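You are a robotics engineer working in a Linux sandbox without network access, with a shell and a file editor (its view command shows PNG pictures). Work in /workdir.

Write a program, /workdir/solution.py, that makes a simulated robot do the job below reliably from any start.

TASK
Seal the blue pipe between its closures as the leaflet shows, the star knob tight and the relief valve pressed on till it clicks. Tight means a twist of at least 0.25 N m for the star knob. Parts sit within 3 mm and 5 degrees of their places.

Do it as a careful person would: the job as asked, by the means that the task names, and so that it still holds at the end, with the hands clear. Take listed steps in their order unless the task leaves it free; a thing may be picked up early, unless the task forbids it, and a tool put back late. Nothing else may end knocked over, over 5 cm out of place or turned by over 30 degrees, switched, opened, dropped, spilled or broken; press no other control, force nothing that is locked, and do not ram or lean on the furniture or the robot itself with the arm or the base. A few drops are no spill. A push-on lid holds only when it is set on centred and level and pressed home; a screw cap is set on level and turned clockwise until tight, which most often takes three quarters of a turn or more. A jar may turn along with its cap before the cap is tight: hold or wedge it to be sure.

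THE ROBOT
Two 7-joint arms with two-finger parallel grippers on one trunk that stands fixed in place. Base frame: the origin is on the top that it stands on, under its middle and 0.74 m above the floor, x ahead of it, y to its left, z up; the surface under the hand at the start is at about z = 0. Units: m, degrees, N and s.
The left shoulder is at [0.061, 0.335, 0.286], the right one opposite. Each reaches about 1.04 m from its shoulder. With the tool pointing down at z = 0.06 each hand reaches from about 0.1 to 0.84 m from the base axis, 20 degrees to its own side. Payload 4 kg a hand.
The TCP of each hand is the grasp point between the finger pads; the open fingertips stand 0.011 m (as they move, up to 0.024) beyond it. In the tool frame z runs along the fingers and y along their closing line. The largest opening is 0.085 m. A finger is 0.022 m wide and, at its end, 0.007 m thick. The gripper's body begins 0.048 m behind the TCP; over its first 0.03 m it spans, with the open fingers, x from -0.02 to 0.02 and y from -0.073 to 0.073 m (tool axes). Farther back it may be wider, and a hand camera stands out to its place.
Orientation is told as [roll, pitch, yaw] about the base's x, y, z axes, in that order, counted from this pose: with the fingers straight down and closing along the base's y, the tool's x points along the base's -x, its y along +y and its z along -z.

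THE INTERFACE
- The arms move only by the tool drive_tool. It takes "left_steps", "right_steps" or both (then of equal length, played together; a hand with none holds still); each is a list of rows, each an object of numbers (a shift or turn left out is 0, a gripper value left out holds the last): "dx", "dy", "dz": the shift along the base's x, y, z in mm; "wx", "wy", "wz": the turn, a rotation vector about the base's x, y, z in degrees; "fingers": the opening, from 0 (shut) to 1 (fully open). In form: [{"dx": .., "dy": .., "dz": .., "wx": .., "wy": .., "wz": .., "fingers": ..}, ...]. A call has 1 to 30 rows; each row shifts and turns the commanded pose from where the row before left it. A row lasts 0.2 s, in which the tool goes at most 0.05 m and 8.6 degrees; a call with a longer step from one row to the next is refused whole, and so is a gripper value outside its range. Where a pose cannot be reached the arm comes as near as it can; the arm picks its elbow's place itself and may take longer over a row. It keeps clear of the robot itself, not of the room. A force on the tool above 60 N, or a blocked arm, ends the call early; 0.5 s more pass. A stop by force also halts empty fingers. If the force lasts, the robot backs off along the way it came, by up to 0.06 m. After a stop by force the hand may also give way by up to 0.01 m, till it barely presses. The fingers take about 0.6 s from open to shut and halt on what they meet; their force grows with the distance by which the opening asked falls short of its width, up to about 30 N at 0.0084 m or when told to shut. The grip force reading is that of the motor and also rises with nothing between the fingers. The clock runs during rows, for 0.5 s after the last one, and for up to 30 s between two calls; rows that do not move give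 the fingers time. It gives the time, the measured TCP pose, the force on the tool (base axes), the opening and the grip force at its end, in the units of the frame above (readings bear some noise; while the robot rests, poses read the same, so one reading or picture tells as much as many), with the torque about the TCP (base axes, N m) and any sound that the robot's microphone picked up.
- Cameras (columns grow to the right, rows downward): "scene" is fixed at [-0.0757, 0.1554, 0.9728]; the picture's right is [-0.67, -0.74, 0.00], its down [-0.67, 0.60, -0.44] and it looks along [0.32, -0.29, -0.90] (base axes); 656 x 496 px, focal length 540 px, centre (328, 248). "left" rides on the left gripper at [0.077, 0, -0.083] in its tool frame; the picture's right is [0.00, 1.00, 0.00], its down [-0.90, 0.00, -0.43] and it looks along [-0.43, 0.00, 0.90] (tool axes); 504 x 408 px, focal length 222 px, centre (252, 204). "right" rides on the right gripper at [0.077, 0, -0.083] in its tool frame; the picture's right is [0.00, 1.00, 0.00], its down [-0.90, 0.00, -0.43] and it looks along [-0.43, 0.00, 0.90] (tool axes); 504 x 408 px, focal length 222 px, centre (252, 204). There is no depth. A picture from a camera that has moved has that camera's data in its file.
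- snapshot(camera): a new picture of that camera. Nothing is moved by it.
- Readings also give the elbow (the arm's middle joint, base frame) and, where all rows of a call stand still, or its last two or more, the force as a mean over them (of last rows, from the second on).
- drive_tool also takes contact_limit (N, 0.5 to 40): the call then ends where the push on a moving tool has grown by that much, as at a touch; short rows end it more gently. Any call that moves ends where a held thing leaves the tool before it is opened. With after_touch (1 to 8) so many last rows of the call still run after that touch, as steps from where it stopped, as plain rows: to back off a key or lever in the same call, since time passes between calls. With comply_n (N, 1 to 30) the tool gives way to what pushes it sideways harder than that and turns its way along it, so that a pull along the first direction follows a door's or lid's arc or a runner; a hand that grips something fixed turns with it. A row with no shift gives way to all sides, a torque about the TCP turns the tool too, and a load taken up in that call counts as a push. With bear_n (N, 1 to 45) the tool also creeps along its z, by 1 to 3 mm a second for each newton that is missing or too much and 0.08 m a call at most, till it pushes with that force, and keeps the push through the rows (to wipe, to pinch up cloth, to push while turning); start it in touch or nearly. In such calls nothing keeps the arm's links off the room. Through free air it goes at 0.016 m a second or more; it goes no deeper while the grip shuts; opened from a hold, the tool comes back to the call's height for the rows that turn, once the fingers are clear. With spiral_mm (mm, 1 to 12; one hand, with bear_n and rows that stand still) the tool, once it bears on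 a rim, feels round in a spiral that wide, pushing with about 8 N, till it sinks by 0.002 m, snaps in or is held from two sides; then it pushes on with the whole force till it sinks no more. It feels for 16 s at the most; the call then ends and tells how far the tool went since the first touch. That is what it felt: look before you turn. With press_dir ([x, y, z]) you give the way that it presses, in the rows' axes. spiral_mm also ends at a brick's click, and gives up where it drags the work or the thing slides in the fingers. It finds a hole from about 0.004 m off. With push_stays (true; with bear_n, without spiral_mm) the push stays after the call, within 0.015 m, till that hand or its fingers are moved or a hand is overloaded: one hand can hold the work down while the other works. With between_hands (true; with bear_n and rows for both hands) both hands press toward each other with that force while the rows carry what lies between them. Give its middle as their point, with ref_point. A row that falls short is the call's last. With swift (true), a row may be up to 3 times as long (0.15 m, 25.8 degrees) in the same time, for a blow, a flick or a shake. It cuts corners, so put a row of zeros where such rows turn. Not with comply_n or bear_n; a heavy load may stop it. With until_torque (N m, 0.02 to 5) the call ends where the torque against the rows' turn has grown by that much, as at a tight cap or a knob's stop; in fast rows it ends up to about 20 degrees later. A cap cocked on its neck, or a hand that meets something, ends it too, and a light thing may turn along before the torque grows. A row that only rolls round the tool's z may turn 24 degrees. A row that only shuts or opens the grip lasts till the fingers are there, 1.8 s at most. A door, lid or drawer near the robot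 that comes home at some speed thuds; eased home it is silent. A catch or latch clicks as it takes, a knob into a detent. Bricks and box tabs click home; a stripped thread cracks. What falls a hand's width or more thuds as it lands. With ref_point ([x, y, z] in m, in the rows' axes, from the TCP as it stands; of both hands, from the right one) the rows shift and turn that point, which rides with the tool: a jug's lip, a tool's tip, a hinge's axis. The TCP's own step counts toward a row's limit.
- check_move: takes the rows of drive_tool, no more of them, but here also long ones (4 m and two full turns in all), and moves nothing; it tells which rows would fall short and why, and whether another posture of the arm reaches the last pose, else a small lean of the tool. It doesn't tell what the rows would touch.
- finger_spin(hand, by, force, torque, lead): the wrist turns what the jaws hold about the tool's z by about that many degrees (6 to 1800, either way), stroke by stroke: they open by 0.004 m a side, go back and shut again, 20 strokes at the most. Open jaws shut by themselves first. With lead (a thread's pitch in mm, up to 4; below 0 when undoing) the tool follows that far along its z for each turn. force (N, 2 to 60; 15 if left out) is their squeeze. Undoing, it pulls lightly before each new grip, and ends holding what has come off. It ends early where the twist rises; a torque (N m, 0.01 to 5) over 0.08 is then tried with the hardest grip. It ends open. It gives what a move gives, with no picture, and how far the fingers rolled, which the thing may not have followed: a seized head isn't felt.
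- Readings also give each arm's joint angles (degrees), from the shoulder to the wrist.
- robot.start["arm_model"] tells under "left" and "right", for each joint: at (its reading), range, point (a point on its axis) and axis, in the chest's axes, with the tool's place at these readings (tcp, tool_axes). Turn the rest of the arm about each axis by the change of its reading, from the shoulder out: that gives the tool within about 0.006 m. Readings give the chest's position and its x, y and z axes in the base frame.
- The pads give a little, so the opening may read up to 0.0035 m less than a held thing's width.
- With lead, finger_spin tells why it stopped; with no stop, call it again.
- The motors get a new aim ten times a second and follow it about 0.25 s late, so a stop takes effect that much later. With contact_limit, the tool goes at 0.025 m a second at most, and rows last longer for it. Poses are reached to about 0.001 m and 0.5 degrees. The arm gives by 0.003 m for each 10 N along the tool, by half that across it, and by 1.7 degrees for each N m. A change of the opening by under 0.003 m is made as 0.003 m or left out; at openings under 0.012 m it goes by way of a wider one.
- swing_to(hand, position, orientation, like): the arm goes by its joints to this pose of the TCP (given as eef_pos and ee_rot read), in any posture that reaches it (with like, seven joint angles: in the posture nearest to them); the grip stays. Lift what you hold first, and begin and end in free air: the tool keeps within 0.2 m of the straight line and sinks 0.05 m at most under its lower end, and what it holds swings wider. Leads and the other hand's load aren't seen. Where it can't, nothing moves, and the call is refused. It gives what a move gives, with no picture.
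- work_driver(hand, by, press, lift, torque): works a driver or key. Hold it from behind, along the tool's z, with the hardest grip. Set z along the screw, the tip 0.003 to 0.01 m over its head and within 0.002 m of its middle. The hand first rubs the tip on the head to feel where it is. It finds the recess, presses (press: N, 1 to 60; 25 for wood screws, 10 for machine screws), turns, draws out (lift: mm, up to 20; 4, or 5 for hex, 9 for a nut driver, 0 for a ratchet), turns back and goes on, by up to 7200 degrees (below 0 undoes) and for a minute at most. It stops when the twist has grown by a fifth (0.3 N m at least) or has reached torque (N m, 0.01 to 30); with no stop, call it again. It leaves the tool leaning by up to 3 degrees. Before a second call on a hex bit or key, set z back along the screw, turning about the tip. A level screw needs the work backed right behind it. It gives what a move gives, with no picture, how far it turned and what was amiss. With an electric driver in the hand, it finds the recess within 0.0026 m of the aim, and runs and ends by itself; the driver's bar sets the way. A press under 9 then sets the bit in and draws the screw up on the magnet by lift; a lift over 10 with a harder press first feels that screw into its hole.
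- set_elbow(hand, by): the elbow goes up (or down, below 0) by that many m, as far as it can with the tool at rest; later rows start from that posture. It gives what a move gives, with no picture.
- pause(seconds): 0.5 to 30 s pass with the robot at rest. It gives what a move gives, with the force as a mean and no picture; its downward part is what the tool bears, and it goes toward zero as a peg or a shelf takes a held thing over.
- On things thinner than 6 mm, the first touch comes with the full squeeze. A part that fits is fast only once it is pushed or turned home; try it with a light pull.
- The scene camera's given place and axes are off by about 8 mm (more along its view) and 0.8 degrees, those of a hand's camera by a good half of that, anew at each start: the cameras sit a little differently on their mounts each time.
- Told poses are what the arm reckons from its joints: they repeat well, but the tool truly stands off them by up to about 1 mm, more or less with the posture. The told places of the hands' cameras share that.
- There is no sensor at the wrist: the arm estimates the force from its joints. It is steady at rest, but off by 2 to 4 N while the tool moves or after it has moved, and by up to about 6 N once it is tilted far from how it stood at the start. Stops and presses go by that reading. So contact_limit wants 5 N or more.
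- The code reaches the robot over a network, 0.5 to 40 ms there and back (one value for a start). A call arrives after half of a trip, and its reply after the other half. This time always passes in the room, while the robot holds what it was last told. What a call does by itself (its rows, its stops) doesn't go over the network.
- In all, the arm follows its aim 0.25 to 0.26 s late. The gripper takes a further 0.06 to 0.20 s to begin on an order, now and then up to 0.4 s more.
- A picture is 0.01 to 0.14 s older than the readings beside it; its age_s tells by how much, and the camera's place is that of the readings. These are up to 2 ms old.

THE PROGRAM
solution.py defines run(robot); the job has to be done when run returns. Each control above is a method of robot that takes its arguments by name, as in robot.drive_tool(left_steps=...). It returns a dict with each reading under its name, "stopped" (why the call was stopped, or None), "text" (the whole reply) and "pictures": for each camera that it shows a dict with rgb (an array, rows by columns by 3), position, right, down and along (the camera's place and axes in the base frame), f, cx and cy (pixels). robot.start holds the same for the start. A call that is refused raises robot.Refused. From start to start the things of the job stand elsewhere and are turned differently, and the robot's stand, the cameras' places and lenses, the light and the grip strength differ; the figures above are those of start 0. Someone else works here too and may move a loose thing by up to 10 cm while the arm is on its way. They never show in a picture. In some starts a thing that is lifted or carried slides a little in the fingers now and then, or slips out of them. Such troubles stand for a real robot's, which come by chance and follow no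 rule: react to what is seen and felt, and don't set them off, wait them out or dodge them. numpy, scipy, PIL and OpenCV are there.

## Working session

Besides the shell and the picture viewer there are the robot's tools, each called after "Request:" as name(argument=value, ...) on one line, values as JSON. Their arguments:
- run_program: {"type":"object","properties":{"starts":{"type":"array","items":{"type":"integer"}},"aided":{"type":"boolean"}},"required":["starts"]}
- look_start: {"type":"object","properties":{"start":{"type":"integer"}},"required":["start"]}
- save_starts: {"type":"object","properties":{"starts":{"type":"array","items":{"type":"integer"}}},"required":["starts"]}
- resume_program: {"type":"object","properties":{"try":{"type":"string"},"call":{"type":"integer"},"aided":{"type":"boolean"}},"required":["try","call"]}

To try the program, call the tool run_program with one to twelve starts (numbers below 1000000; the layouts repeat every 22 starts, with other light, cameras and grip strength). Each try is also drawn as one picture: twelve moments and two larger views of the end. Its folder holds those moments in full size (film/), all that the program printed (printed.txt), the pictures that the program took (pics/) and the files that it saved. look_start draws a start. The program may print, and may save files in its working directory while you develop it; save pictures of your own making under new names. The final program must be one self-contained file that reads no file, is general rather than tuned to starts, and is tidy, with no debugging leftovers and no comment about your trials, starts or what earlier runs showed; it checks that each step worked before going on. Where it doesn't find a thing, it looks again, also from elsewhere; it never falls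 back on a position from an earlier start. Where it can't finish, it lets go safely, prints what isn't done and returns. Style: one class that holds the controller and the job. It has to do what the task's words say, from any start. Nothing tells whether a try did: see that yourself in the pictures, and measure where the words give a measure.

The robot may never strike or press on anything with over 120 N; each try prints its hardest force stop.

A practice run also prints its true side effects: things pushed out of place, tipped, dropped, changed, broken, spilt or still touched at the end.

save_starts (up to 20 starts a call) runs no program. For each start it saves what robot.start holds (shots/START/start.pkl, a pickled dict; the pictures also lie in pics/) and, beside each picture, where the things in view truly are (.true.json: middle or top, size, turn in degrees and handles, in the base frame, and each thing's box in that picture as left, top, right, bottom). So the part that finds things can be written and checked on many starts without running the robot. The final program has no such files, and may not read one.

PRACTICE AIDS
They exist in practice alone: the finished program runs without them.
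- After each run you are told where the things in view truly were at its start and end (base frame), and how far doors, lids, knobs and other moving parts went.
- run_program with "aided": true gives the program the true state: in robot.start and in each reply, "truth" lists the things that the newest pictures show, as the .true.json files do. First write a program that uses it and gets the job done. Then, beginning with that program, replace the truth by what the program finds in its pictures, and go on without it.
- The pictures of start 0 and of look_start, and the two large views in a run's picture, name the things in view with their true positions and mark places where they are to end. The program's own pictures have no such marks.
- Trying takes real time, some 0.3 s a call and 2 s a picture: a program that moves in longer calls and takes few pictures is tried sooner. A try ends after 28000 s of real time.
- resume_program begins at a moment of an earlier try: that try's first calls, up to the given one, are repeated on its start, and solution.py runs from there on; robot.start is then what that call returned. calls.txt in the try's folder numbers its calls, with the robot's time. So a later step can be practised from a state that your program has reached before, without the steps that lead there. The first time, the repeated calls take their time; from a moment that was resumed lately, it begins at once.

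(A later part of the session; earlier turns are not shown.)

```bash
cd /workdir; ls; ls src dev; wc -l src/* dev/*.py; cat src/a_head.py
```

```text
dev
pics
runs
shots
solution.py
src
start0
dev:
S.npy
am6.py
c1.py
c2.py
c3.py
c4.py
cache.py
cal.pkl
collect.py
core1.py
data.py
det.pkl
exp1.py
fitgrip.py
g1.py
g10.py
g2.py
g3.py
g4.py
g5.py
g6.py
g7.py
g8.py
g9.py
job1.py
job2.py
kin0.py
lib0.py
m1.py
meas.py
mont.py
o1.py
o2.py
o3.py
o4.py
o5.py
o6.py
o7.py
o8.py
off.py
ov.py
rows.pkl
rows2.pkl
rows3.pkl
tri.py
truth.py
vis1.py

src:
a_head.py
b_robot.py
c_see.py
   433 src/a_head.py
   116 src/b_robot.py
   169 src/c_see.py
     1 dev/am6.py
    14 dev/c1.py
    12 dev/c2.py
    36 dev/c3.py
    18 dev/c4.py
    11 dev/cache.py
    64 dev/collect.py
   305 dev/core1.py
    23 dev/data.py
    77 dev/exp1.py
    96 dev/fitgrip.py
    22 dev/g1.py
    43 dev/g10.py
    12 dev/g2.py
    19 dev/g3.py
    17 dev/g4.py
    28 dev/g5.py
    19 dev/g6.py
    17 dev/g7.py
    13 dev/g8.py
    22 dev/g9.py
    15 dev/job1.py
     6 dev/job2.py
    34 dev/kin0.py
    27 dev/lib0.py
    17 dev/m1.py
    38 dev/meas.py
    14 dev/mont.py
    24 dev/o1.py
    12 dev/o2.py
    20 dev/o3.py
    20 dev/o4.py
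    34 dev/o5.py
    12 dev/o6.py
    11 dev/o7.py
    11 dev/o8.py
    10 dev/off.py
    21 dev/ov.py
    10 dev/tri.py
    10 dev/truth.py
   127 dev/vis1.py
  2060 total
"""Assembles the pipe pressure test rig in the order of its leaflet.

Parts are found by colour and measured by fitting their outlines to single pictures. The arms travel above
everything on the bench and come down only along straight lines that were checked for clearance.
Lengths are in metres, except in the tables of shapes, which are in millimetres.
"""
from types import SimpleNamespace as Bag

import cv2
import numpy as np
from scipy.spatial.transform import Rotation


class Setback(Exception):
    """A step did not work out and has to be begun again."""


# Geometry

UP = np.array([0.0, 0.0, 1.0])
FLAT = np.array([1.0, 1.0, 0.0])


def unit(vectors):
    return vectors / np.maximum(np.linalg.norm(vectors, axis=-1, keepdims=True), 1e-12)


def turned(yaw, pitch=0.0, roll=0.0):
    return Rotation.from_euler("xyz", np.stack(np.broadcast_arrays(roll, pitch, yaw), -1), degrees=True).as_matrix()


def heading(vector):
    return np.degrees(np.arctan2(vector[1], vector[0]))


def angle_between(one, other):
    return np.degrees(np.arccos(np.clip(one @ other, -1, 1)))


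def from_segment(points, start, end):
    span = np.subtract(end, start) + 1e-9
    share = np.clip(((points - start) * span).sum(-1) / (span * span).sum(-1), 0, 1)
    return np.linalg.norm(points - start - share[..., None] * span, axis=-1)


def lathe(*profile, x=0.0, y=0.0, sides=36):
    """Corners of a convex turned shape, from (radius, height) pairs."""
    angles = np.pi / 2 + np.arange(sides) * 2 * np.pi / sides
    return np.vstack([np.c_[x + r * np.cos(angles), y + r * np.sin(angles), np.full(sides, z)]
                      for r, z in profile]) / 1000


def block(xs, ys, zs):
    return np.stack(np.meshgrid(xs, ys, zs), -1).reshape(-1, 3) / 1000


def body(colour, *pieces, kind="solid"):
    """Convex pieces whose joint outline shows in pictures; other kinds are a "bore" and single "edges"."""
    return Bag(colour=colour, pieces=pieces, kind=kind)


def drum(centre, axis, radius, length):
    """The signed distance from a cylinder, as a function of points."""
    def distance(points):
        along = (points - centre) @ axis
        across = np.sqrt(np.maximum(((points - centre) ** 2).sum(-1) - along ** 2, 0)) - radius
        along = np.abs(along) - length / 2
        return np.hypot(np.maximum(along, 0), np.maximum(across, 0)) + np.minimum(np.maximum(along, across), 0)
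    return distance


def wedge(pose, faces):
    """The signed distance from a convex solid with faces (nx, ny, nz, offset), as a function of points."""
    faces = np.array(faces, float)
    return lambda points: ((points - pose.centre) @ (pose.turn @ faces[:, :3].T) - faces[:, 3]).max(-1)


# The robot

HANDS = ("left", "right")
FINGERS_DOWN = np.diag([-1.0, 1.0, -1.0])
FULL_OPENING = 0.085
PAD_HALF_WIDTH = 0.011
LEVERS = np.array([0.5, 0.55, 0.4, 0.45, 0.25, 0.3, 0.08])
TRUNK = [((0, 0, 0), (0, 0, 0.02), 0.06), ((-0.09, 0, 0.09), (0.055, 0, 0.09), 0.036),
         ((0, 0, 0.1), (-0.165, 0, 0.71), 0.03), ((-0.13, -0.07, 0.82), (-0.13, 0.07, 0.82), 0.09)]
OPEN_FINGER = np.reshape([
    (-10.73, 42.6, -23.99, -10.67, 42.6, 4.99), (-5.44, 42.6, 10.9, 5.75, 42.6, 10.88),
    (10.42, 42.56, 8.31, 9.91, 48.82, 9.19), (7.06, 55.92, -4.81, 7.03, 56, -21.31),
    (10.72, 25.1, -53.58, 10.35, 33.68, -43.54), (10.38, 8.45, -48.41, 10.27, 14.87, -48.35),
    (10.39, 1.34, -50.16, 10.37, 6.84, -48.67), (10.56, 15.25, -49.05, 10.47, 15.28, -50.49),
    (8.15, 16.93, -50.02, 7.84, 20.6, -51.7), (7.4, 60.95, -31.31, 7.39, 66.32, -33.28),
    (8.52, 20.55, -52.23, 8.25, 22.91, -54.25)], (-1, 2, 3)) / 1000
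OPEN_JAWS = body("dark", *OPEN_FINGER, *OPEN_FINGER[:, ::-1] * (1, -1, 1), kind="edges")


def pointing(yaw, tilt, roll=0.0):
    return turned(yaw, tilt, roll) @ FINGERS_DOWN


def fingertip(width):
    """How far the fingers reach beyond the TCP at this opening."""
    return 0.011 + 0.92 * (np.sqrt(0.0572 ** 2 - (width / 2 - 0.0047) ** 2) - 0.0429)


def hand_balls(width):
    """Balls (x, y, z, radius) that fill the hand in the tool frame: those of the pads, and all others."""
    tip, half = fingertip(width), width / 2
    pad = [(x, half + 0.0035, tip - back, 0.0045) for x in (-0.007, 0.007) for back in (0.004, 0.016, 0.03)]
    pad += [(0, half + 0.007, tip - 0.024, 0.008)]
    side = [(0, half + 0.012, tip - 0.046, 0.016), (0, half + 0.016, tip - 0.064, 0.018), (0, 0.046, -0.075, 0.02),
            (0, 0.014, -0.068, 0.02), (0.05, 0.024, -0.172, 0.026)]
    middle = [(0.082, 0, -0.096, 0.02), (0.055, 0, -0.112, 0.012), (0.022, 0, -0.105, 0.017),
              (-0.022, 0, -0.105, 0.017), (0, 0, -0.122, 0.042), (0, 0, -0.16, 0.043), (0, 0, -0.2, 0.043),
              (0, 0, -0.24, 0.043), (0, 0, -0.275, 0.048), (0, 0, -0.31, 0.054)]
    mirror = (1, -1, 1, 1)
    return np.vstack([pad, np.multiply(pad, mirror)]), np.vstack([side, np.multiply(side, mirror), middle])


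def hand_pieces(width):
    """Convex pieces of the hand, in the tool frame, that stand in its own camera's picture."""
    tip, half = 1000 * fingertip(width), 500 * width
    pad = block((-11, 11), (half, half + 13), (tip - 38, tip))
    link = np.vstack([block((-14, 14), (half, half + 26), tip - 40), block((-19, 19), (12, 66), -66)])
    return [pad, link, pad * (1, -1, 1), link * (1, -1, 1), block((-20, 20), (-45, 45), (-70, -50))]


# The things of the job

def part(name, colour, radius, length, *pieces, bore=(), pitches=(0, 90), usual=1, spins=(0,), count=1, alike=False):
    """A round part about its z axis. It rests at one of the pitches, mostly the first; alike ends may be swapped."""
    bodies = [body(colour, *pieces)] + [body(colour, *bore, kind="bore")] * bool(bore)
    return Bag(name=name, colour=colour, radius=radius / 1000, length=length / 1000, bodies=bodies,
               corners=np.vstack(pieces), pitches=pitches, usual=usual, spins=spins, count=count, alike=alike)


SEAL = part("seal", "black", 20, 16, lathe((20, -8), (20, 0)), lathe((15.7, 0), (15.7, 6), (14, 8)),
            bore=(lathe((11.7, -8)), lathe((12, 8))), pitches=(0, 180, 90), usual=2, count=2)
CORE = part("filler core", "cream", 10.5, 114, lathe((10.5, -57), (10.5, 56), (9.5, 57)), alike=True)
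PIPE = part("pipe", "blue", 20, 120, lathe((20, -60), (20, 60)), alike=True)
CLOSURE = part("top closure", "red", 26, 20, lathe((26, -10), (26, 9), (25, 10)))
KNOB = part("star knob", "black", 19, 23, lathe((16.2, 0.5), (16.2, 11.5)), lathe((7, -11.5), (7, 0.5)),
            *(lathe((8, 0.5), (8, 11.5), x=11.2, sides=16) @ turned(72 * lobe) for lobe in range(5)),
            pitches=(0, 180, 90), spins=(0, 24, 48))
VALVE = part("relief valve", "brass", 11, 40, lathe((11, -20), (11, -6.5)), lathe((8.7, -10), (8.7, 14)),
             lathe((10.7, 10.5), (10.7, 20)), pitches=(0, 90, 180), usual=2)
PEG = part("peg", "blue", 30, 8, lathe((30, -4), (30, 4)), pitches=(0,))
PARTS = (SEAL, PEG, CORE, PIPE, CLOSURE, KNOB, VALVE)

ROD = Bag(x=-0.022, radius=0.004, top=0.187)
NIPPLE = Bag(x=0.058, radius=0.01, top=0.04)
PLATE_TOP = 0.02
PLATE_FACES = [(1, 0, 0, 0.08), (-1, 0, 0, 0.08), (0, 1, 0, 0.045), (0, -1, 0, 0.045), (0, 0, 1, PLATE_TOP)]
PLATE_HOLES = [(x, y) for x in (-70, 70) for y in (-35, 35)]
PLATE_BODIES = [body("black", *(lathe((4, 20), x=x, y=y, sides=16) for x, y in PLATE_HOLES)),
                body(None, block((-79.5, 79.5), (-44.5, 44.5), 19))]
NIPPLE_BODY = body("brass", lathe((10, 20), (10, 26), x=58, sides=6), lathe((5, 26), (5, 38), (3.5, 40), x=58))
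PLATE_MARKS = [("brass", lathe((0, 28), x=58, sides=1)[0], lathe((22, 28), x=58, sides=8))] + [
    ("black", lathe((0, 20), x=x, y=y, sides=1)[0], lathe((7.5, 20), x=x, y=y, sides=8)) for x, y in PLATE_HOLES]

LEAFLET_LEAN = turned(0, 0, 60)
LEAFLET_FACES = [(1, 0, 0, 0.21), (-1, 0, 0, 0.21), (0, 1, 0, 0.193), (*LEAFLET_LEAN[:, 2], 0), (0, 0, 1, 0.265)]
LEAFLET_SHEET = block(np.linspace(-210, 210, 8), np.linspace(0, 305, 6), 0) @ LEAFLET_LEAN.T
LEAFLET_MARKS = [(colour, LEAFLET_LEAN @ (x, y, 0) / 1000, lathe((ring, 0), x=x, y=y, sides=8) @ LEAFLET_LEAN.T)
                 for colour, x, y, ring in [
                     ("red", -51, 138, 26), ("red", 50, 105, 26), ("red", -11, 172, 16), ("red", -109, 70, 18),
                     ("blue", -109, 42, 22), ("blue", 148, 232, 22), ("blue", 120, 140, 28), ("blue", -154, 104, 24),
                     ("brass", 147, 42, 18), ("brass", 155, 140, 18), ("black", -154, 140, 22),
                     ("black", 50, 141, 20), ("black", -51, 226, 24), ("black", -113, 172, 16),
                     ("black", 92, 172, 16), ("black", -11, 262, 16), ("black", -155, 199, 24),
                     ("black", 85, 42, 28)]]


# Pictures

TINTS = {"red": (1.0, 0.26), "blue": (-0.3, -0.32), "cream": (0.09, 0.23), "brass": (0.23, 0.7)}
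BLOB_LEVELS = {"blue": (0.25, 0.55), "cream": (0.5,), "red": (0.4,), "brass": (0.55,), "black": (0.85, 1.3, 1.8)}
BALL = unit(block((-1, 0, 1), (-1, 0, 1), (-1, 0, 1))) * 1.05


def balanced(rgb):
    """The picture scaled so that the bench top is about (1, 1, 1)."""
    rgb = rgb.astype(np.float32) + 4
    some = rgb[::4, ::4].reshape(-1, 3)
    some = some[some.mean(1) >= np.median(some.mean(1))]
    tints, cast = np.log(some / some.mean(1, keepdims=True)), np.zeros(3)
    for spread in (0.2, 0.1, 0.05, 0.05):
        weights = np.exp(-((tints - cast) ** 2).sum(1) / spread ** 2) + 1e-12
        cast = weights @ tints / weights.sum()
    white = np.exp(cast) * np.average(some.mean(1), weights=weights)
    return cv2.GaussianBlur(rgb / white.astype(np.float32), (0, 0), 0.6)


def likeness(rgb, colour):
    logs = np.log(rgb)
    tint = logs[..., :2] - logs[..., 1:]
    if colour in ("dark", "black"):
        return -logs.mean(-1) / 0.6 - 2 * np.linalg.norm(tint, axis=-1) * (colour == "black")
    typical = np.array(TINTS[colour], np.float32)
    typical /= typical @ typical
    share, aside = tint @ typical, np.abs(tint[..., 0] * typical[1] - tint[..., 1] * typical[0])
    return np.clip(np.minimum(share - aside, 3 - share), 0, 1)


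def project(view, points):
    local = (points - view.origin) @ view.axes.T
    return (local[..., :2] / np.maximum(local[..., 2:], 1e-3) * view.focal + view.middle).clip(-9000, 9000)


def at_height(view, pixel, height):
    ray = np.append((pixel - view.middle) / view.focal, 1) @ view.axes
    return view.origin + ray * (height - view.origin[2]) / min(ray[2], -0.02)


def sample(image, pixels, mode=cv2.INTER_LINEAR):
    flat = pixels.reshape(len(pixels), -1, 2).astype(np.float32)
    values = cv2.remap(image, flat, None, mode, borderMode=cv2.BORDER_REPLICATE)
    return values.reshape(pixels.shape[:-1] + image.shape[2:])


def cover(view, pieces, farthest=np.inf):
    """Notes that these convex pieces hide whatever lies beyond them."""
    for corners in pieces:
        distance = min(np.linalg.norm(corners - view.origin, axis=1).max(), farthest)
        corners = corners[(corners - view.origin) @ view.axes[2] > 0.008]
        if len(corners) > 2:
            polygon = cv2.convexHull(np.rint(project(view, corners)).astype(np.int32))
            (left, top), (right, bottom) = polygon.min((0, 1)).clip(0), (polygon.max((0, 1)) + 1).clip(0)
            window = view.cover[top:bottom, left:right]
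            if window.size:
                shade = cv2.fillConvexPoly(window.copy(), polygon - np.int32([left, top]), float(distance))
                np.minimum(window, shade, out=window)


def visible(view, points):
    pixels = project(view, points)
    inside = np.all((pixels > 2) & (pixels < np.array(view.cover.shape[::-1]) - 3), -1)
    return inside & (np.linalg.norm(points - view.origin, axis=-1) <= sample(view.cover, pixels, cv2.INTER_NEAREST))


def blobs(view, colour, free):
    """Convex outlines of the patches of one colour."""
    for level in BLOB_LEVELS[colour]:
        mask = ((view.like[colour] > level) & free).astype(np.uint8)
        for line in cv2.findContours(mask, cv2.RETR_LIST, cv2.CHAIN_APPROX_SIMPLE)[0]:
            if cv2.contourArea(line, True) < -8:
                yield cv2.convexHull(np.vstack([line + shift for shift in 0.45 * BALL[:, :2]]).astype(np.float32))


def centroid(polygon):
    moments = cv2.moments(polygon)
    return np.array([moments["m10"], moments["m01"]]) / max(moments["m00"], 1e-9)


def outline(view, shape, centre, turn):
    """Points on the outline of a body in space, and the outward direction at each in the picture."""
    rings = []
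    for piece in shape.pieces:
        corners = centre + piece @ turn.T
        if shape.kind != "edges":
            order = cv2.convexHull(project(view, corners).astype(np.float32), returnPoints=False)[:, 0]
            corners = corners[np.append(order, order[0])]
        pixels = project(view, corners)
        sides = np.diff(pixels, axis=0)
        normals = unit(sides[:, ::-1] * (1, -1))
        ends = np.append(0, np.cumsum(np.linalg.norm(sides, axis=1)))
        count = 12 if shape.kind == "edges" else int(np.clip(ends[-1] / 2.5, 8, 120))
        stops = (np.arange(count) + 0.5) / count * ends[-1]
        rings.append(Bag(points=np.stack([np.interp(stops, ends, values) for values in corners.T], 1),
                         outward=normals[np.searchsorted(ends, stops).clip(1, len(normals)) - 1],
                         normals=normals, offsets=(pixels[:-1] * normals).sum(1)))
    points, outward = np.vstack([ring.points for ring in rings]), np.vstack([ring.outward for ring in rings])
    owner = np.repeat(np.arange(len(rings)), [len(ring.points) for ring in rings])
    keep, pixels = np.ones(len(points), bool), project(view, points)
    for number, ring in enumerate(rings if shape.kind != "edges" else ()):
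        inside = (pixels @ ring.normals.T - ring.offsets).max(1) < 0
        keep &= (owner == number) | (inside == (shape.kind == "bore"))
    return points[keep], outward[keep] * (-1 if shape.kind == "bore" else 1)


def edges(view, colour, pixels, normals, reach):
    """How far along each normal the colour ends, and how clearly it does."""
    steps = np.arange(-reach - 2, reach + 2.1, 0.5)
    rays = pixels[:, None] + normals[:, None] * steps[:, None]
    sideways = 0.7 * normals[:, None, ::-1] * (1, -1)
    rgb = (sample(view.rgb, rays + sideways) + sample(view.rgb, rays - sideways)) / 2
    slope = np.linalg.norm(rgb[:, 2:] - rgb[:, :-2], axis=2)
    if colour is None:
        drop = np.clip(slope[:, 3:-3] / rgb[:, 4:-4].mean(2) / 0.12, 0, 1)
    else:
        like = likeness(rgb, colour)
        drop = np.clip(like[:, :-8] - like[:, 8:], 0, 1)
    rows = np.arange(len(pixels))[:, None]
    best = (slope[:, 3:-3] * drop * np.exp(-(steps[4:-4] / reach) ** 2 / 2)).argmax(1)[:, None]
    near = best + np.arange(7)
    peak = np.maximum(slope[rows, near] - 0.6 * slope[rows, near].max(1, keepdims=True), 0) + 1e-9
    return (peak * steps[near + 1]).sum(1) / peak.sum(1), np.clip(2 * drop[rows, best][:, 0] - 0.4, 0, 1)


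def fit(view, bodies, centre, turn, spread, frame=np.eye(3), reaches=(5, 3, 2)):
    """Moves the bodies until their outline lies on the picture's edges.

    The spread tells how far they may be expected to shift along (m) and turn about (rad) the frame's axes.
    A seventh unknown takes up the blur that makes dark things look thinner.
    """
    prior = np.eye(7) / 0.4
    prior[:6, :6] = np.kron(np.eye(2), frame.T) / np.maximum(spread, 1e-6)[:, None]
    prior, moved = prior.T @ prior, np.zeros(7)
    for reach in reaches:
        rows, total = [], 0
        for shape in bodies:
            points, normals = outline(view, shape, centre, turn)
            total += len(points)
            shown = visible(view, points) if len(points) else np.zeros(0, bool)
            if shown.any():
                points, normals = points[shown], normals[shown]
                pixels, depth = project(view, points), (points - view.origin) @ view.axes[2:].T
                rate = np.c_[normals * view.focal, -((pixels - view.middle) * normals).sum(1)] @ view.axes / depth
                gaps, trust = edges(view, shape.colour, pixels, normals, reach)
                rows.append(np.c_[rate, np.cross(points - centre, rate), np.ones(len(rate)), gaps - moved[6], trust])
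        if not rows:
            return Bag(centre=centre, turn=turn, quality=0.0, shown=0.0)
        rows, step = np.vstack(rows), np.zeros(7)
        rates, gaps, trust = rows[:, :7], rows[:, 7], rows[:, 8]
        for scale in reach * np.array([1, 0.5, 0.3, 0.3]):
            weighted = rates.T * trust / (1 + ((gaps - rates @ step) / scale) ** 2)
            step = np.linalg.solve(weighted @ rates + prior, weighted @ gaps - prior @ moved)
        moved += step
        centre, turn = centre + step[:3], Rotation.from_rotvec(step[3:6]).as_matrix() @ turn
    agreement = trust * np.exp(-((gaps - rates @ step) / 0.9) ** 2)
    return Bag(centre=centre, turn=turn, quality=agreement.sum() / (len(gaps) + 2), shown=len(gaps) / total)


def spotted(view, marks, centres, yaws):
    """For each pose on the bench, how many of the marks stand out from the ring around them."""
    turns, score = turned(yaws), np.zeros(len(yaws))
    for colour, middle, ring in marks:
        points = centres[:, None] + np.vstack([middle, ring]) @ turns.transpose(0, 2, 1)
        like = sample(view.like[colour], project(view, points))
        contrast = like[:, 0] - np.sort(like[:, 1:], 1)[:, -3]
        score += np.where(visible(view, points[:, 0]), np.clip(2 * contrast, 0, 1.2) - 0.2, 0)
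    return score


def match(view, marks, random):
    """The best pose on the bench for a pattern of marks, taking each coloured patch for one of them."""
    best, yaws = Bag(score=0.0), np.arange(0.0, 360.0, 2.0)
    for colour in {mark[0] for mark in marks} & {"red", "brass"}:
        for blob in blobs(view, colour, view.cover > 0):
            for middle in (mark[1] for mark in marks if mark[0] == colour):
                spot = at_height(view, centroid(blob), middle[2])
                if np.linalg.norm(spot) < 1.2:
                    centres = spot - turned(yaws) @ middle
                    scores = spotted(view, marks, centres, yaws)
                    if scores.max() > best.score:
                        best = Bag(score=scores.max(), centre=centres[scores.argmax()], yaw=yaws[scores.argmax()])
    if best.score > 0:
        size = np.mean([np.linalg.norm(ring - middle, axis=1).mean() for _, middle, ring in marks])
        centres = best.centre + 0.25 * size * random.normal(size=(600, 3)) * FLAT
        yaws = best.yaw + 100 * size * random.normal(size=600)
        scores = spotted(view, marks, centres, yaws)
        top = np.argsort(-scores)[:12]
        best = Bag(score=scores.max(), centre=centres[top].mean(0), turn=turned(yaws[top].mean()))
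    return best


def resting(view, kind, blob, turn, floor=0.0):
    """The part put on the bench so that it covers the patch, and how well it does."""
    corners = kind.corners @ turn.T
    pixel = aim = centroid(blob)
    for _ in range(2):
        centre = at_height(view, pixel, floor - corners[:, 2].min())
        polygon = cv2.convexHull(project(view, centre + corners).astype(np.float32))
        pixel = pixel + aim - centroid(polygon)
    shared = cv2.intersectConvexConvex(blob, polygon)[0]
    overlap = shared / (cv2.contourArea(blob) + cv2.contourArea(polygon) - shared)
    return Bag(kind=kind, centre=centre, turn=turn, overlap=overlap)


def rests(view, kind, blob):
    """The ways in which a part may rest to make this patch."""
    if kind is CORE:
        guess = resting(view, kind, blob, np.eye(3), PEG.length)
        around = project(view, guess.centre * FLAT + lathe((21, 8), sides=12))
        if np.median(sample(view.like[PEG.colour], around)) > 0.2:
            return [guess]
    guesses = []
    for pitch in kind.pitches if resting(view, kind, blob, np.eye(3)).overlap > 0.15 else ():
        yaws = kind.spins
        if pitch == 90:
            yaw = max(range(0, 180, 15), key=lambda a: resting(view, kind, blob, turned(a, 90)).overlap)
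            yaws = [yaw] if kind.alike else [yaw, yaw + 180]
        guesses += [resting(view, kind, blob, turned(yaw, pitch)) for yaw in yaws]
    return guesses


def uncertainty(view, point):
    sight = point - view.origin
    return view.doubt * (sight @ sight) / max(-sight[2], 0.01)


def measure(view, thing):
    """Fits a resting part to the picture. A part that has fallen over is believed less readily."""
    kind, pitch = thing.kind, round(angle_between(thing.turn[:, 2], UP) / 90) * 90
    spin = 0.3 if pitch == 90 or kind is KNOB else 0
    found = fit(view, kind.bodies, thing.centre, thing.turn, [0.01, 0.01, 0, 0, 0, spin])
    found.kind, found.error = kind, uncertainty(view, found.centre) / max(found.shown, 0.1) ** 2
    found.credit = found.quality * found.shown ** 0.5 - 0.12 * (pitch not in kind.pitches[:kind.usual])
    return found


def same_rest(one, other):
    agreement = one.turn[:, 2] @ other.turn[:, 2]
    return one.kind is other.kind and (abs(agreement) if one.kind.alike else agreement) > 0.8


def same_spot(one, other):
    reach = one.error + other.error + one.kind.radius
    return one.kind.colour == other.kind.colour and np.linalg.norm(one.centre - other.centre) < min(reach, 0.06)


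def recognise(view, blob, kinds, known):
    """The part that explains a patch best. The lead that it has over its rivals is handed on between pictures."""
    guesses = [guess for kind in kinds for guess in rests(view, kind, blob)]
    least = max([0.62] + [guess.overlap - 0.15 for guess in guesses])
    found = [measure(view, guess) for guess in guesses if guess.overlap >= least]
    for thing in found:
        thing.lead = thing.credit + max((old.lead for old in known if same_spot(old, thing) and same_rest(old, thing)),
                                        default=0)
    best = max(found, key=lambda thing: thing.lead, default=None)
    if best:
        best.lead = min([0.15] + [best.lead - rival.lead for rival in found if not same_rest(rival, best)])
    return best
```

```bash
cd /workdir; cat src/b_robot.py src/c_see.py
```

```text
class PipeTestJob:
    """Controls both arms and does the job."""

    def __init__(self, robot):
        self.robot, self.state = robot, robot.start
        self.random = np.random.default_rng(0)
        self.arms = {hand: self.read_arm(hand) for hand in HANDS}
        self.mounts = {hand: Bag(pictures=[]) for hand in HANDS}
        self.plate = self.leaflet = self.wall = self.held = None
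        self.loose, self.seated, self.viewpoints = [], [], []

    # Readings and kinematics

    def position(self, hand):
        return np.array(self.state[hand + "_eef_pos"])

    def rotation(self, hand):
        roll, pitch, yaw = self.state[hand + "_ee_rot"]
        return pointing(yaw, pitch, roll)

    def joints(self, hand):
        return np.radians(self.state[hand + "_joint angles"])

    def width(self, hand):
        return self.state[hand + "_grip_width"]

    def read_arm(self, hand):
        model, chest = self.state["arm_model"][hand], np.array(self.state["chest position"])
        arm = Bag(at=np.radians(model["at"]), points=model["point"] + chest, axes=unit(np.array(model["axis"])),
                  tcp=model["tcp"] + chest, tool=Rotation.from_matrix(np.transpose(model["tool_axes"])).as_matrix())
        arm.low, arm.high = np.radians(model["range"]).T
        arm.cross = np.cross(np.eye(3), arm.axes[:, None])
        tcp, tool, points, axes = (x[0] for x in self.forward(arm, np.zeros((1, 7))))
        arm.shoulder = np.append(points[0, :2], points[1, 2])
        arm.lengths = np.diff([*points[1::2, 2], tcp[2]])
        arm.signs, arm.upright = np.sign(axes.sum(1)), tool
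        return arm

    @staticmethod
    def forward(arm, joints):
        """TCP, tool axes, joint points and joint axes for each row of joint angles."""
        turn, shift = np.tile(np.eye(3), (len(joints), 1, 1)), np.zeros((len(joints), 3))
        points, axes = [], []
        for i, angle in enumerate((joints - arm.at).T[:, :, None, None]):
            points.append(turn @ arm.points[i] + shift)
            axes.append(turn @ arm.axes[i])
            cross = arm.cross[i]
            turn = turn @ (np.eye(3) + np.sin(angle) * cross + (1 - np.cos(angle)) * (cross @ cross))
            shift = points[-1] - turn @ arm.points[i]
        return turn @ arm.tcp + shift, turn @ arm.tool, np.stack(points, 1), np.stack(axes, 1)

    def converge(self, arm, joints, position, rotation, rounds):
        """The nearest joint angles that reach the poses, and the room left to the limits (below 0: not reached)."""
        for step in range(rounds + 1):
            tcp, tool, points, axes = self.forward(arm, joints)
            error = np.hstack([position - tcp, np.cross(tool, rotation, axis=-2).sum(-1) / 2])
            if step < rounds:
                rates = np.concatenate([np.cross(axes, tcp[:, None] - points), axes], 2)
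                normal = rates.transpose(0, 2, 1) @ rates + 2e-5 * np.eye(6)
                joints = joints + np.clip((rates @ np.linalg.solve(normal, error[..., None]))[..., 0], -0.3, 0.3)
        room = np.minimum(joints - arm.low, arm.high - joints).min(1)
        return joints, np.where(np.linalg.norm(error, axis=1) < 1e-3, room, -1.0)

    def postures(self, arm, position, rotation, swivels=(0, -25, 25)):
        """Elbow-up solutions for the poses, and the index of the pose that each belongs to."""
        def euler(matrix, flip):
            sign = np.where(flip, -1.0, 1.0)
            return [np.arctan2(sign * matrix[:, 1, 2], sign * matrix[:, 0, 2]),
                    sign * np.arccos(np.clip(matrix[:, 2, 2], -1, 1)),
                    np.arctan2(sign * matrix[:, 2, 1], -sign * matrix[:, 2, 0])]

        upper, fore, hand = arm.lengths
        index, swivel, flip = (x.ravel() for x in np.meshgrid(np.arange(len(position)), np.radians(swivels), [0, 1]))
        reach = position[index] - hand * rotation[index, :, 2] - arm.shoulder
        span, along = np.linalg.norm(reach, axis=1, keepdims=True), unit(reach)
        cosine = np.clip((upper ** 2 + span ** 2 - fore ** 2) / (2 * upper * span), -1, 1)
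        above = unit(UP - along * along[:, 2:])
        outward = np.cos(swivel)[:, None] * above + np.sin(swivel)[:, None] * np.cross(along, above)
        first = cosine * along + np.sqrt(1 - cosine ** 2) * outward
        second, hinge = unit(reach - upper * first), np.cross(outward, along)
        shoulder, elbow = (np.stack([np.cross(hinge, link), hinge, link], 2) for link in (first, second))
        wrist = elbow.transpose(0, 2, 1) @ rotation[index] @ arm.upright.T
        bend = np.arccos(np.clip((first * second).sum(1), -1, 1))
        joints = arm.signs * np.stack([*euler(shoulder, shoulder[:, 2, 0] > 0), bend, *euler(wrist, flip)], 1)
        near = (bend > 0.3) & (np.abs(joints[:, 4]) < 2.4) & np.all((joints > arm.low) & (joints < arm.high), 1)
        index = index[near]
        joints, room = self.converge(arm, joints[near], position[index], rotation[index], 3)
        return joints[room > 0.06], index[room > 0.06]

    def track(self, arm, joints, shift):
        """The joint angles along a straight shift of the tool, and the least room to the limits on the way."""
        position, rotation = self.forward(arm, joints)[:2]
        count = int(np.linalg.norm(shift, axis=-1).max(initial=0) / 0.025) + 1
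        path, room = [joints], np.ones(len(joints))
        for step in range(1, count + 1):
            joints, left = self.converge(arm, joints, position + shift * step / count, rotation, 2)
            smooth = (np.abs(joints - path[-1]).max(1) < 0.35) & (joints[:, 3] > 0.3)
            room = np.minimum(room, np.where(smooth, left, -1))
            path.append(joints)
        return np.stack(path, 1), room

    def balls(self, hand, joints, width):
        """Balls that fill the upper arm (7), the forearm (7), the hand, its pads (14) and what it holds."""
        tcp, tool, points, _ = self.forward(self.arms[hand], joints)
        local = np.vstack(hand_balls(width)[::-1])
        if self.held and self.held.hand == hand:
            kind = self.held.kind
            along = np.linspace(-1, 1, 5)[:, None] * max(kind.length / 2 - kind.radius / 2, 0)
            local = np.vstack([local, np.c_[self.held.centre + along * self.held.turn[:, 2], [kind.radius] * 5]])
        share = np.linspace(0, 1, 8)[:-1, None]
        shoulder, elbow, wrist = (points[:, i, None] for i in (1, 3, 5))
        centres = np.concatenate([elbow + share * (shoulder - elbow), wrist + (1 - share) * (elbow - wrist),
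                                  tcp[:, None] + local[:, :3] @ tool.transpose(0, 2, 1)], 1)
        return centres, np.concatenate([np.full(7, 0.055), [0.06], np.full(6, 0.046), local[:, 3]])

    # Seeing

    def calibrate(self, hand, view):
        """Finds the hand camera's pose in the tool frame from where the open jaws show in its pictures."""
        tool, mount = self.rotation(hand), self.mounts[hand]
        told = Bag(**{**vars(view), "origin": (view.origin - self.position(hand)) @ tool, "axes": view.axes @ tool})
        if not mount.pictures:
            mount.origin, mount.axes = told.origin, told.axes
        if self.width(hand) < FULL_OPENING - 0.001 or len(mount.pictures) > 7:
            return
        mount.pictures.append(view.rgb)
        told.rgb = np.mean(mount.pictures, 0)
        points, normals = (x[::2] for x in outline(told, OPEN_JAWS, np.zeros(3), np.eye(3)))
        shifts = block(*[np.arange(-14, 14.1, 1.4)] * 3)
        pixels = project(told, shifts[:, None] + points)
        dark = cv2.GaussianBlur(likeness(told.rgb, "dark"), (0, 0), 1.2)
        drops = (sample(dark, pixels - 1.5 * normals) - sample(dark, pixels + 1.5 * normals)).clip(0, 1).sum(1)
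        starts = [shifts[number] for number in np.argsort(-drops)[:5]]
        jaws = max((fit(told, [OPEN_JAWS], start, np.eye(3), [0.01] * 6, reaches=(5, 3, 2, 2))
                    for start in starts), key=lambda found: found.quality * found.shown)
        mount.origin, mount.axes = (told.origin - jaws.centre) @ jaws.turn, told.axes @ jaws.turn
        mount.q = jaws.quality

    def develop(self, camera, picture):
        """A picture with its corrected camera, its colours and the places where the robot stands in the way."""
        view = Bag(origin=np.array(picture["position"]), focal=picture["f"], rgb=balanced(picture["rgb"]), doubt=0.02,
                   axes=np.array([picture["right"], picture["down"], picture["along"]]),
                   middle=np.array([picture["cx"], picture["cy"]]) - 0.5)
        view.like = {colour: likeness(view.rgb, colour) for colour in BLOB_LEVELS}
        view.cover = np.full(view.rgb.shape[:2], np.inf, np.float32)
        if camera in HANDS:
            self.calibrate(camera, view)
            tcp, tool, mount = self.position(camera), self.rotation(camera), self.mounts[camera]
            view.origin, view.axes, view.doubt = tcp + tool @ mount.origin, mount.axes @ tool.T, 0.004
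            cover(view, [tcp + piece @ tool.T for piece in hand_pieces(self.width(camera))], 0)
        balls = [(np.add(start, share * np.subtract(end, start)), radius)
                 for start, end, radius in TRUNK for share in np.linspace(0, 1, 16)]
        for hand, arm in self.arms.items():
            centres, radii = self.balls(hand, self.joints(hand)[None], self.width(hand))
            balls += list(zip(centres[0], radii))[:14 if hand == camera else None]
            balls += [(arm.shoulder * (1, 1, share), 0.05) for share in np.linspace(0, 1, 8)]
        cover(view, [np.maximum(centre + radius * BALL, (-9, -9, 0)) for centre, radius in balls])
        return view

    def look(self, camera, picture=None):
        """Takes a picture and brings what is known of the bench up to date."""
        view = self.develop(camera, picture or self.robot.snapshot(camera=camera)["pictures"][camera])
        self.notice_leaflet(view)
        if self.leaflet:
            cover(view, [self.leaflet.centre + LEAFLET_SHEET @ self.leaflet.turn.T])
            self.notice_wall(view)
        free = ~np.isfinite(view.cover)
        if self.held and self.held.hand == camera:
            self.notice_held(view)
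        self.notice_plate(view)
        self.notice_parts(view, free)
        return view

    def notice_leaflet(self, view):
        if self.leaflet and self.leaflet.error < 0.006:
            return
        found = match(view, LEAFLET_MARKS, self.random)
        if found.score > 4:
            found.error = uncertainty(view, found.centre) + 0.03 / found.score
            if not self.leaflet or found.error < self.leaflet.error:
                self.leaflet = found

    def notice_wall(self, view):
        """Gathers evidence for the line behind the leaflet where the bench top meets the wall's dark rail."""
        if not self.wall:
            yaws, depths = (x.ravel() for x in np.meshgrid(np.arange(-25, 25.1, 1), np.arange(0.18, 0.42, 0.006)))
            turns = self.leaflet.turn @ turned(yaws)
            self.wall = Bag(turns=turns, feet=self.leaflet.centre + depths[:, None] * turns[:, :, 1], views=0,
                            scores=-10 * depths - np.abs(yaws) / 10)
        wall = self.wall
        if wall.views < 10:
            line = wall.feet[:, None] + np.linspace(-0.9, 0.9, 91)[:, None] * wall.turns[:, None, :, 0]
            for gap in (0.008, 0.022):
                bench, rail = (line + side * gap * wall.turns[:, None, :, 1] for side in (-1, 1))
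                rises = np.diff([sample(view.like["black"], project(view, x)) for x in (bench, rail)], axis=0)[0]
                wall.scores += ((rises - 0.5).clip(0, 1) * visible(view, bench) * visible(view, rail)).sum(1)
            wall.centre, wall.turn = wall.feet[wall.scores.argmax()], wall.turns[wall.scores.argmax()]
            wall.views += 1

    def rig_pieces(self):
        """Convex pieces of the rod and of the parts that are already in their places."""
        pieces = [self.plate.centre + lathe((5, 20), (5, 187), x=1000 * ROD.x, sides=8) @ self.plate.turn.T]
        for step in self.seated:
            place = self.place(step)
            pieces.append(place.centre + 1.04 * step.kind.corners @ place.turn.T)
        return pieces

    def notice_plate(self, view):
        stacked = max([PLATE_TOP] + [step.foot + step.kind.length for step in self.seated if step.post is ROD])
        rod = body(None, lathe((4, min(1000 * stacked + 6, 183)), (4, 184), (3, 187), x=1000 * ROD.x))
        bodies, guesses = PLATE_BODIES + [NIPPLE_BODY, rod], []
        if self.plate:
            cover(view, self.rig_pieces())
            guesses.append(fit(view, bodies, self.plate.centre, self.plate.turn, [0.005, 0.005, 0, 0, 0, 0.05]))
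        if not guesses or guesses[0].quality < 0.45:
            marked = match(view, PLATE_MARKS, self.random)
            if marked.score > 1.4:
                guesses.append(fit(view, bodies, marked.centre, marked.turn, [0.01, 0.01, 0, 0, 0, 0.1]))
        view.plate = max(guesses, key=lambda guess: guess.quality * guess.shown ** 0.5, default=None)
        view.guesses = guesses
        if view.plate and view.plate.quality * view.plate.shown ** 0.5 > 0.36:
            view.plate.error = uncertainty(view, view.plate.centre) / view.plate.shown
            if self.supersedes(view.plate, self.plate):
                self.plate = view.plate
        else:
            view.plate = None

    @staticmethod
    def supersedes(new, old):
        """Whether a new sighting is about as exact as the old one, or shows that the thing was moved."""
        return not old or new.error < 1.3 * old.error or np.linalg.norm(new.centre - old.centre) > 2 * new.error

    def on_bench(self, point):
        """Whether a loose part can stand there."""
        if min(np.linalg.norm((point - arm.shoulder) * FLAT) for arm in self.arms.values()) > 0.85:
            return False
        if self.wall and not -0.95 < (point - self.wall.centre) @ self.wall.turn[:, 1] < -0.02:
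            return False
        return not self.plate or wedge(self.plate, PLATE_FACES[:4])(point) > 0

    def missing(self, kind):
        """How many parts of this kind must still be somewhere on the bench."""
        return kind.count - sum(step.kind is kind for step in self.seated) - bool(self.held and self.held.kind is kind)

    def notice_parts(self, view, free):
        """Recognises the coloured patches, and follows or forgets the parts that no patch accounts for."""
        found = []
        for colour in BLOB_LEVELS:
            kinds = [kind for kind in PARTS if kind.colour == colour and self.missing(kind)]
            for blob in blobs(view, colour, free) if kinds else ():
                middle = centroid(blob).tolist()
                if not any(cv2.pointPolygonTest(thing.blob, middle, False) > 0 for thing in found
                           if thing.kind.colour == colour or thing.kind is PIPE):
                    thing = recognise(view, blob, kinds, self.loose)
                    if thing and thing.credit > 0.5 and self.on_bench(thing.centre):
                        thing.blob = blob
                        found.append(thing)
        view.found = list(found)
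        cover(view, [thing.centre + thing.kind.corners @ thing.turn.T for thing in found if thing.kind.alike])
        kept = []
        for old in self.loose:
            new = next((thing for thing in found if same_spot(old, thing)), None)
            if not new:
                new = measure(view, old)
                new.lead = old.lead
                if new.credit < 0.4:
                    if new.quality > 0.3 or new.shown < 0.7 or new.error > max(2 * old.error, 0.008):
                        kept.append(old)
                    continue
                found.append(new)
            if not self.supersedes(new, old):
                found = [thing for thing in found if thing is not new]
                kept.append(old)
        for thing in found:
            thing.view = view
        self.loose = []
        for thing in sorted(found + kept, key=lambda thing: 10 * thing.error - thing.credit):
            if self.missing(thing.kind) and not any(same_spot(thing, other) for other in self.loose):
                self.loose.append(thing)

    def believed(self, kind):
        """The most credible sightings of a kind of part, no more than there can be."""
        return [thing for thing in self.loose if thing.kind is kind][:self.missing(kind)]
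```

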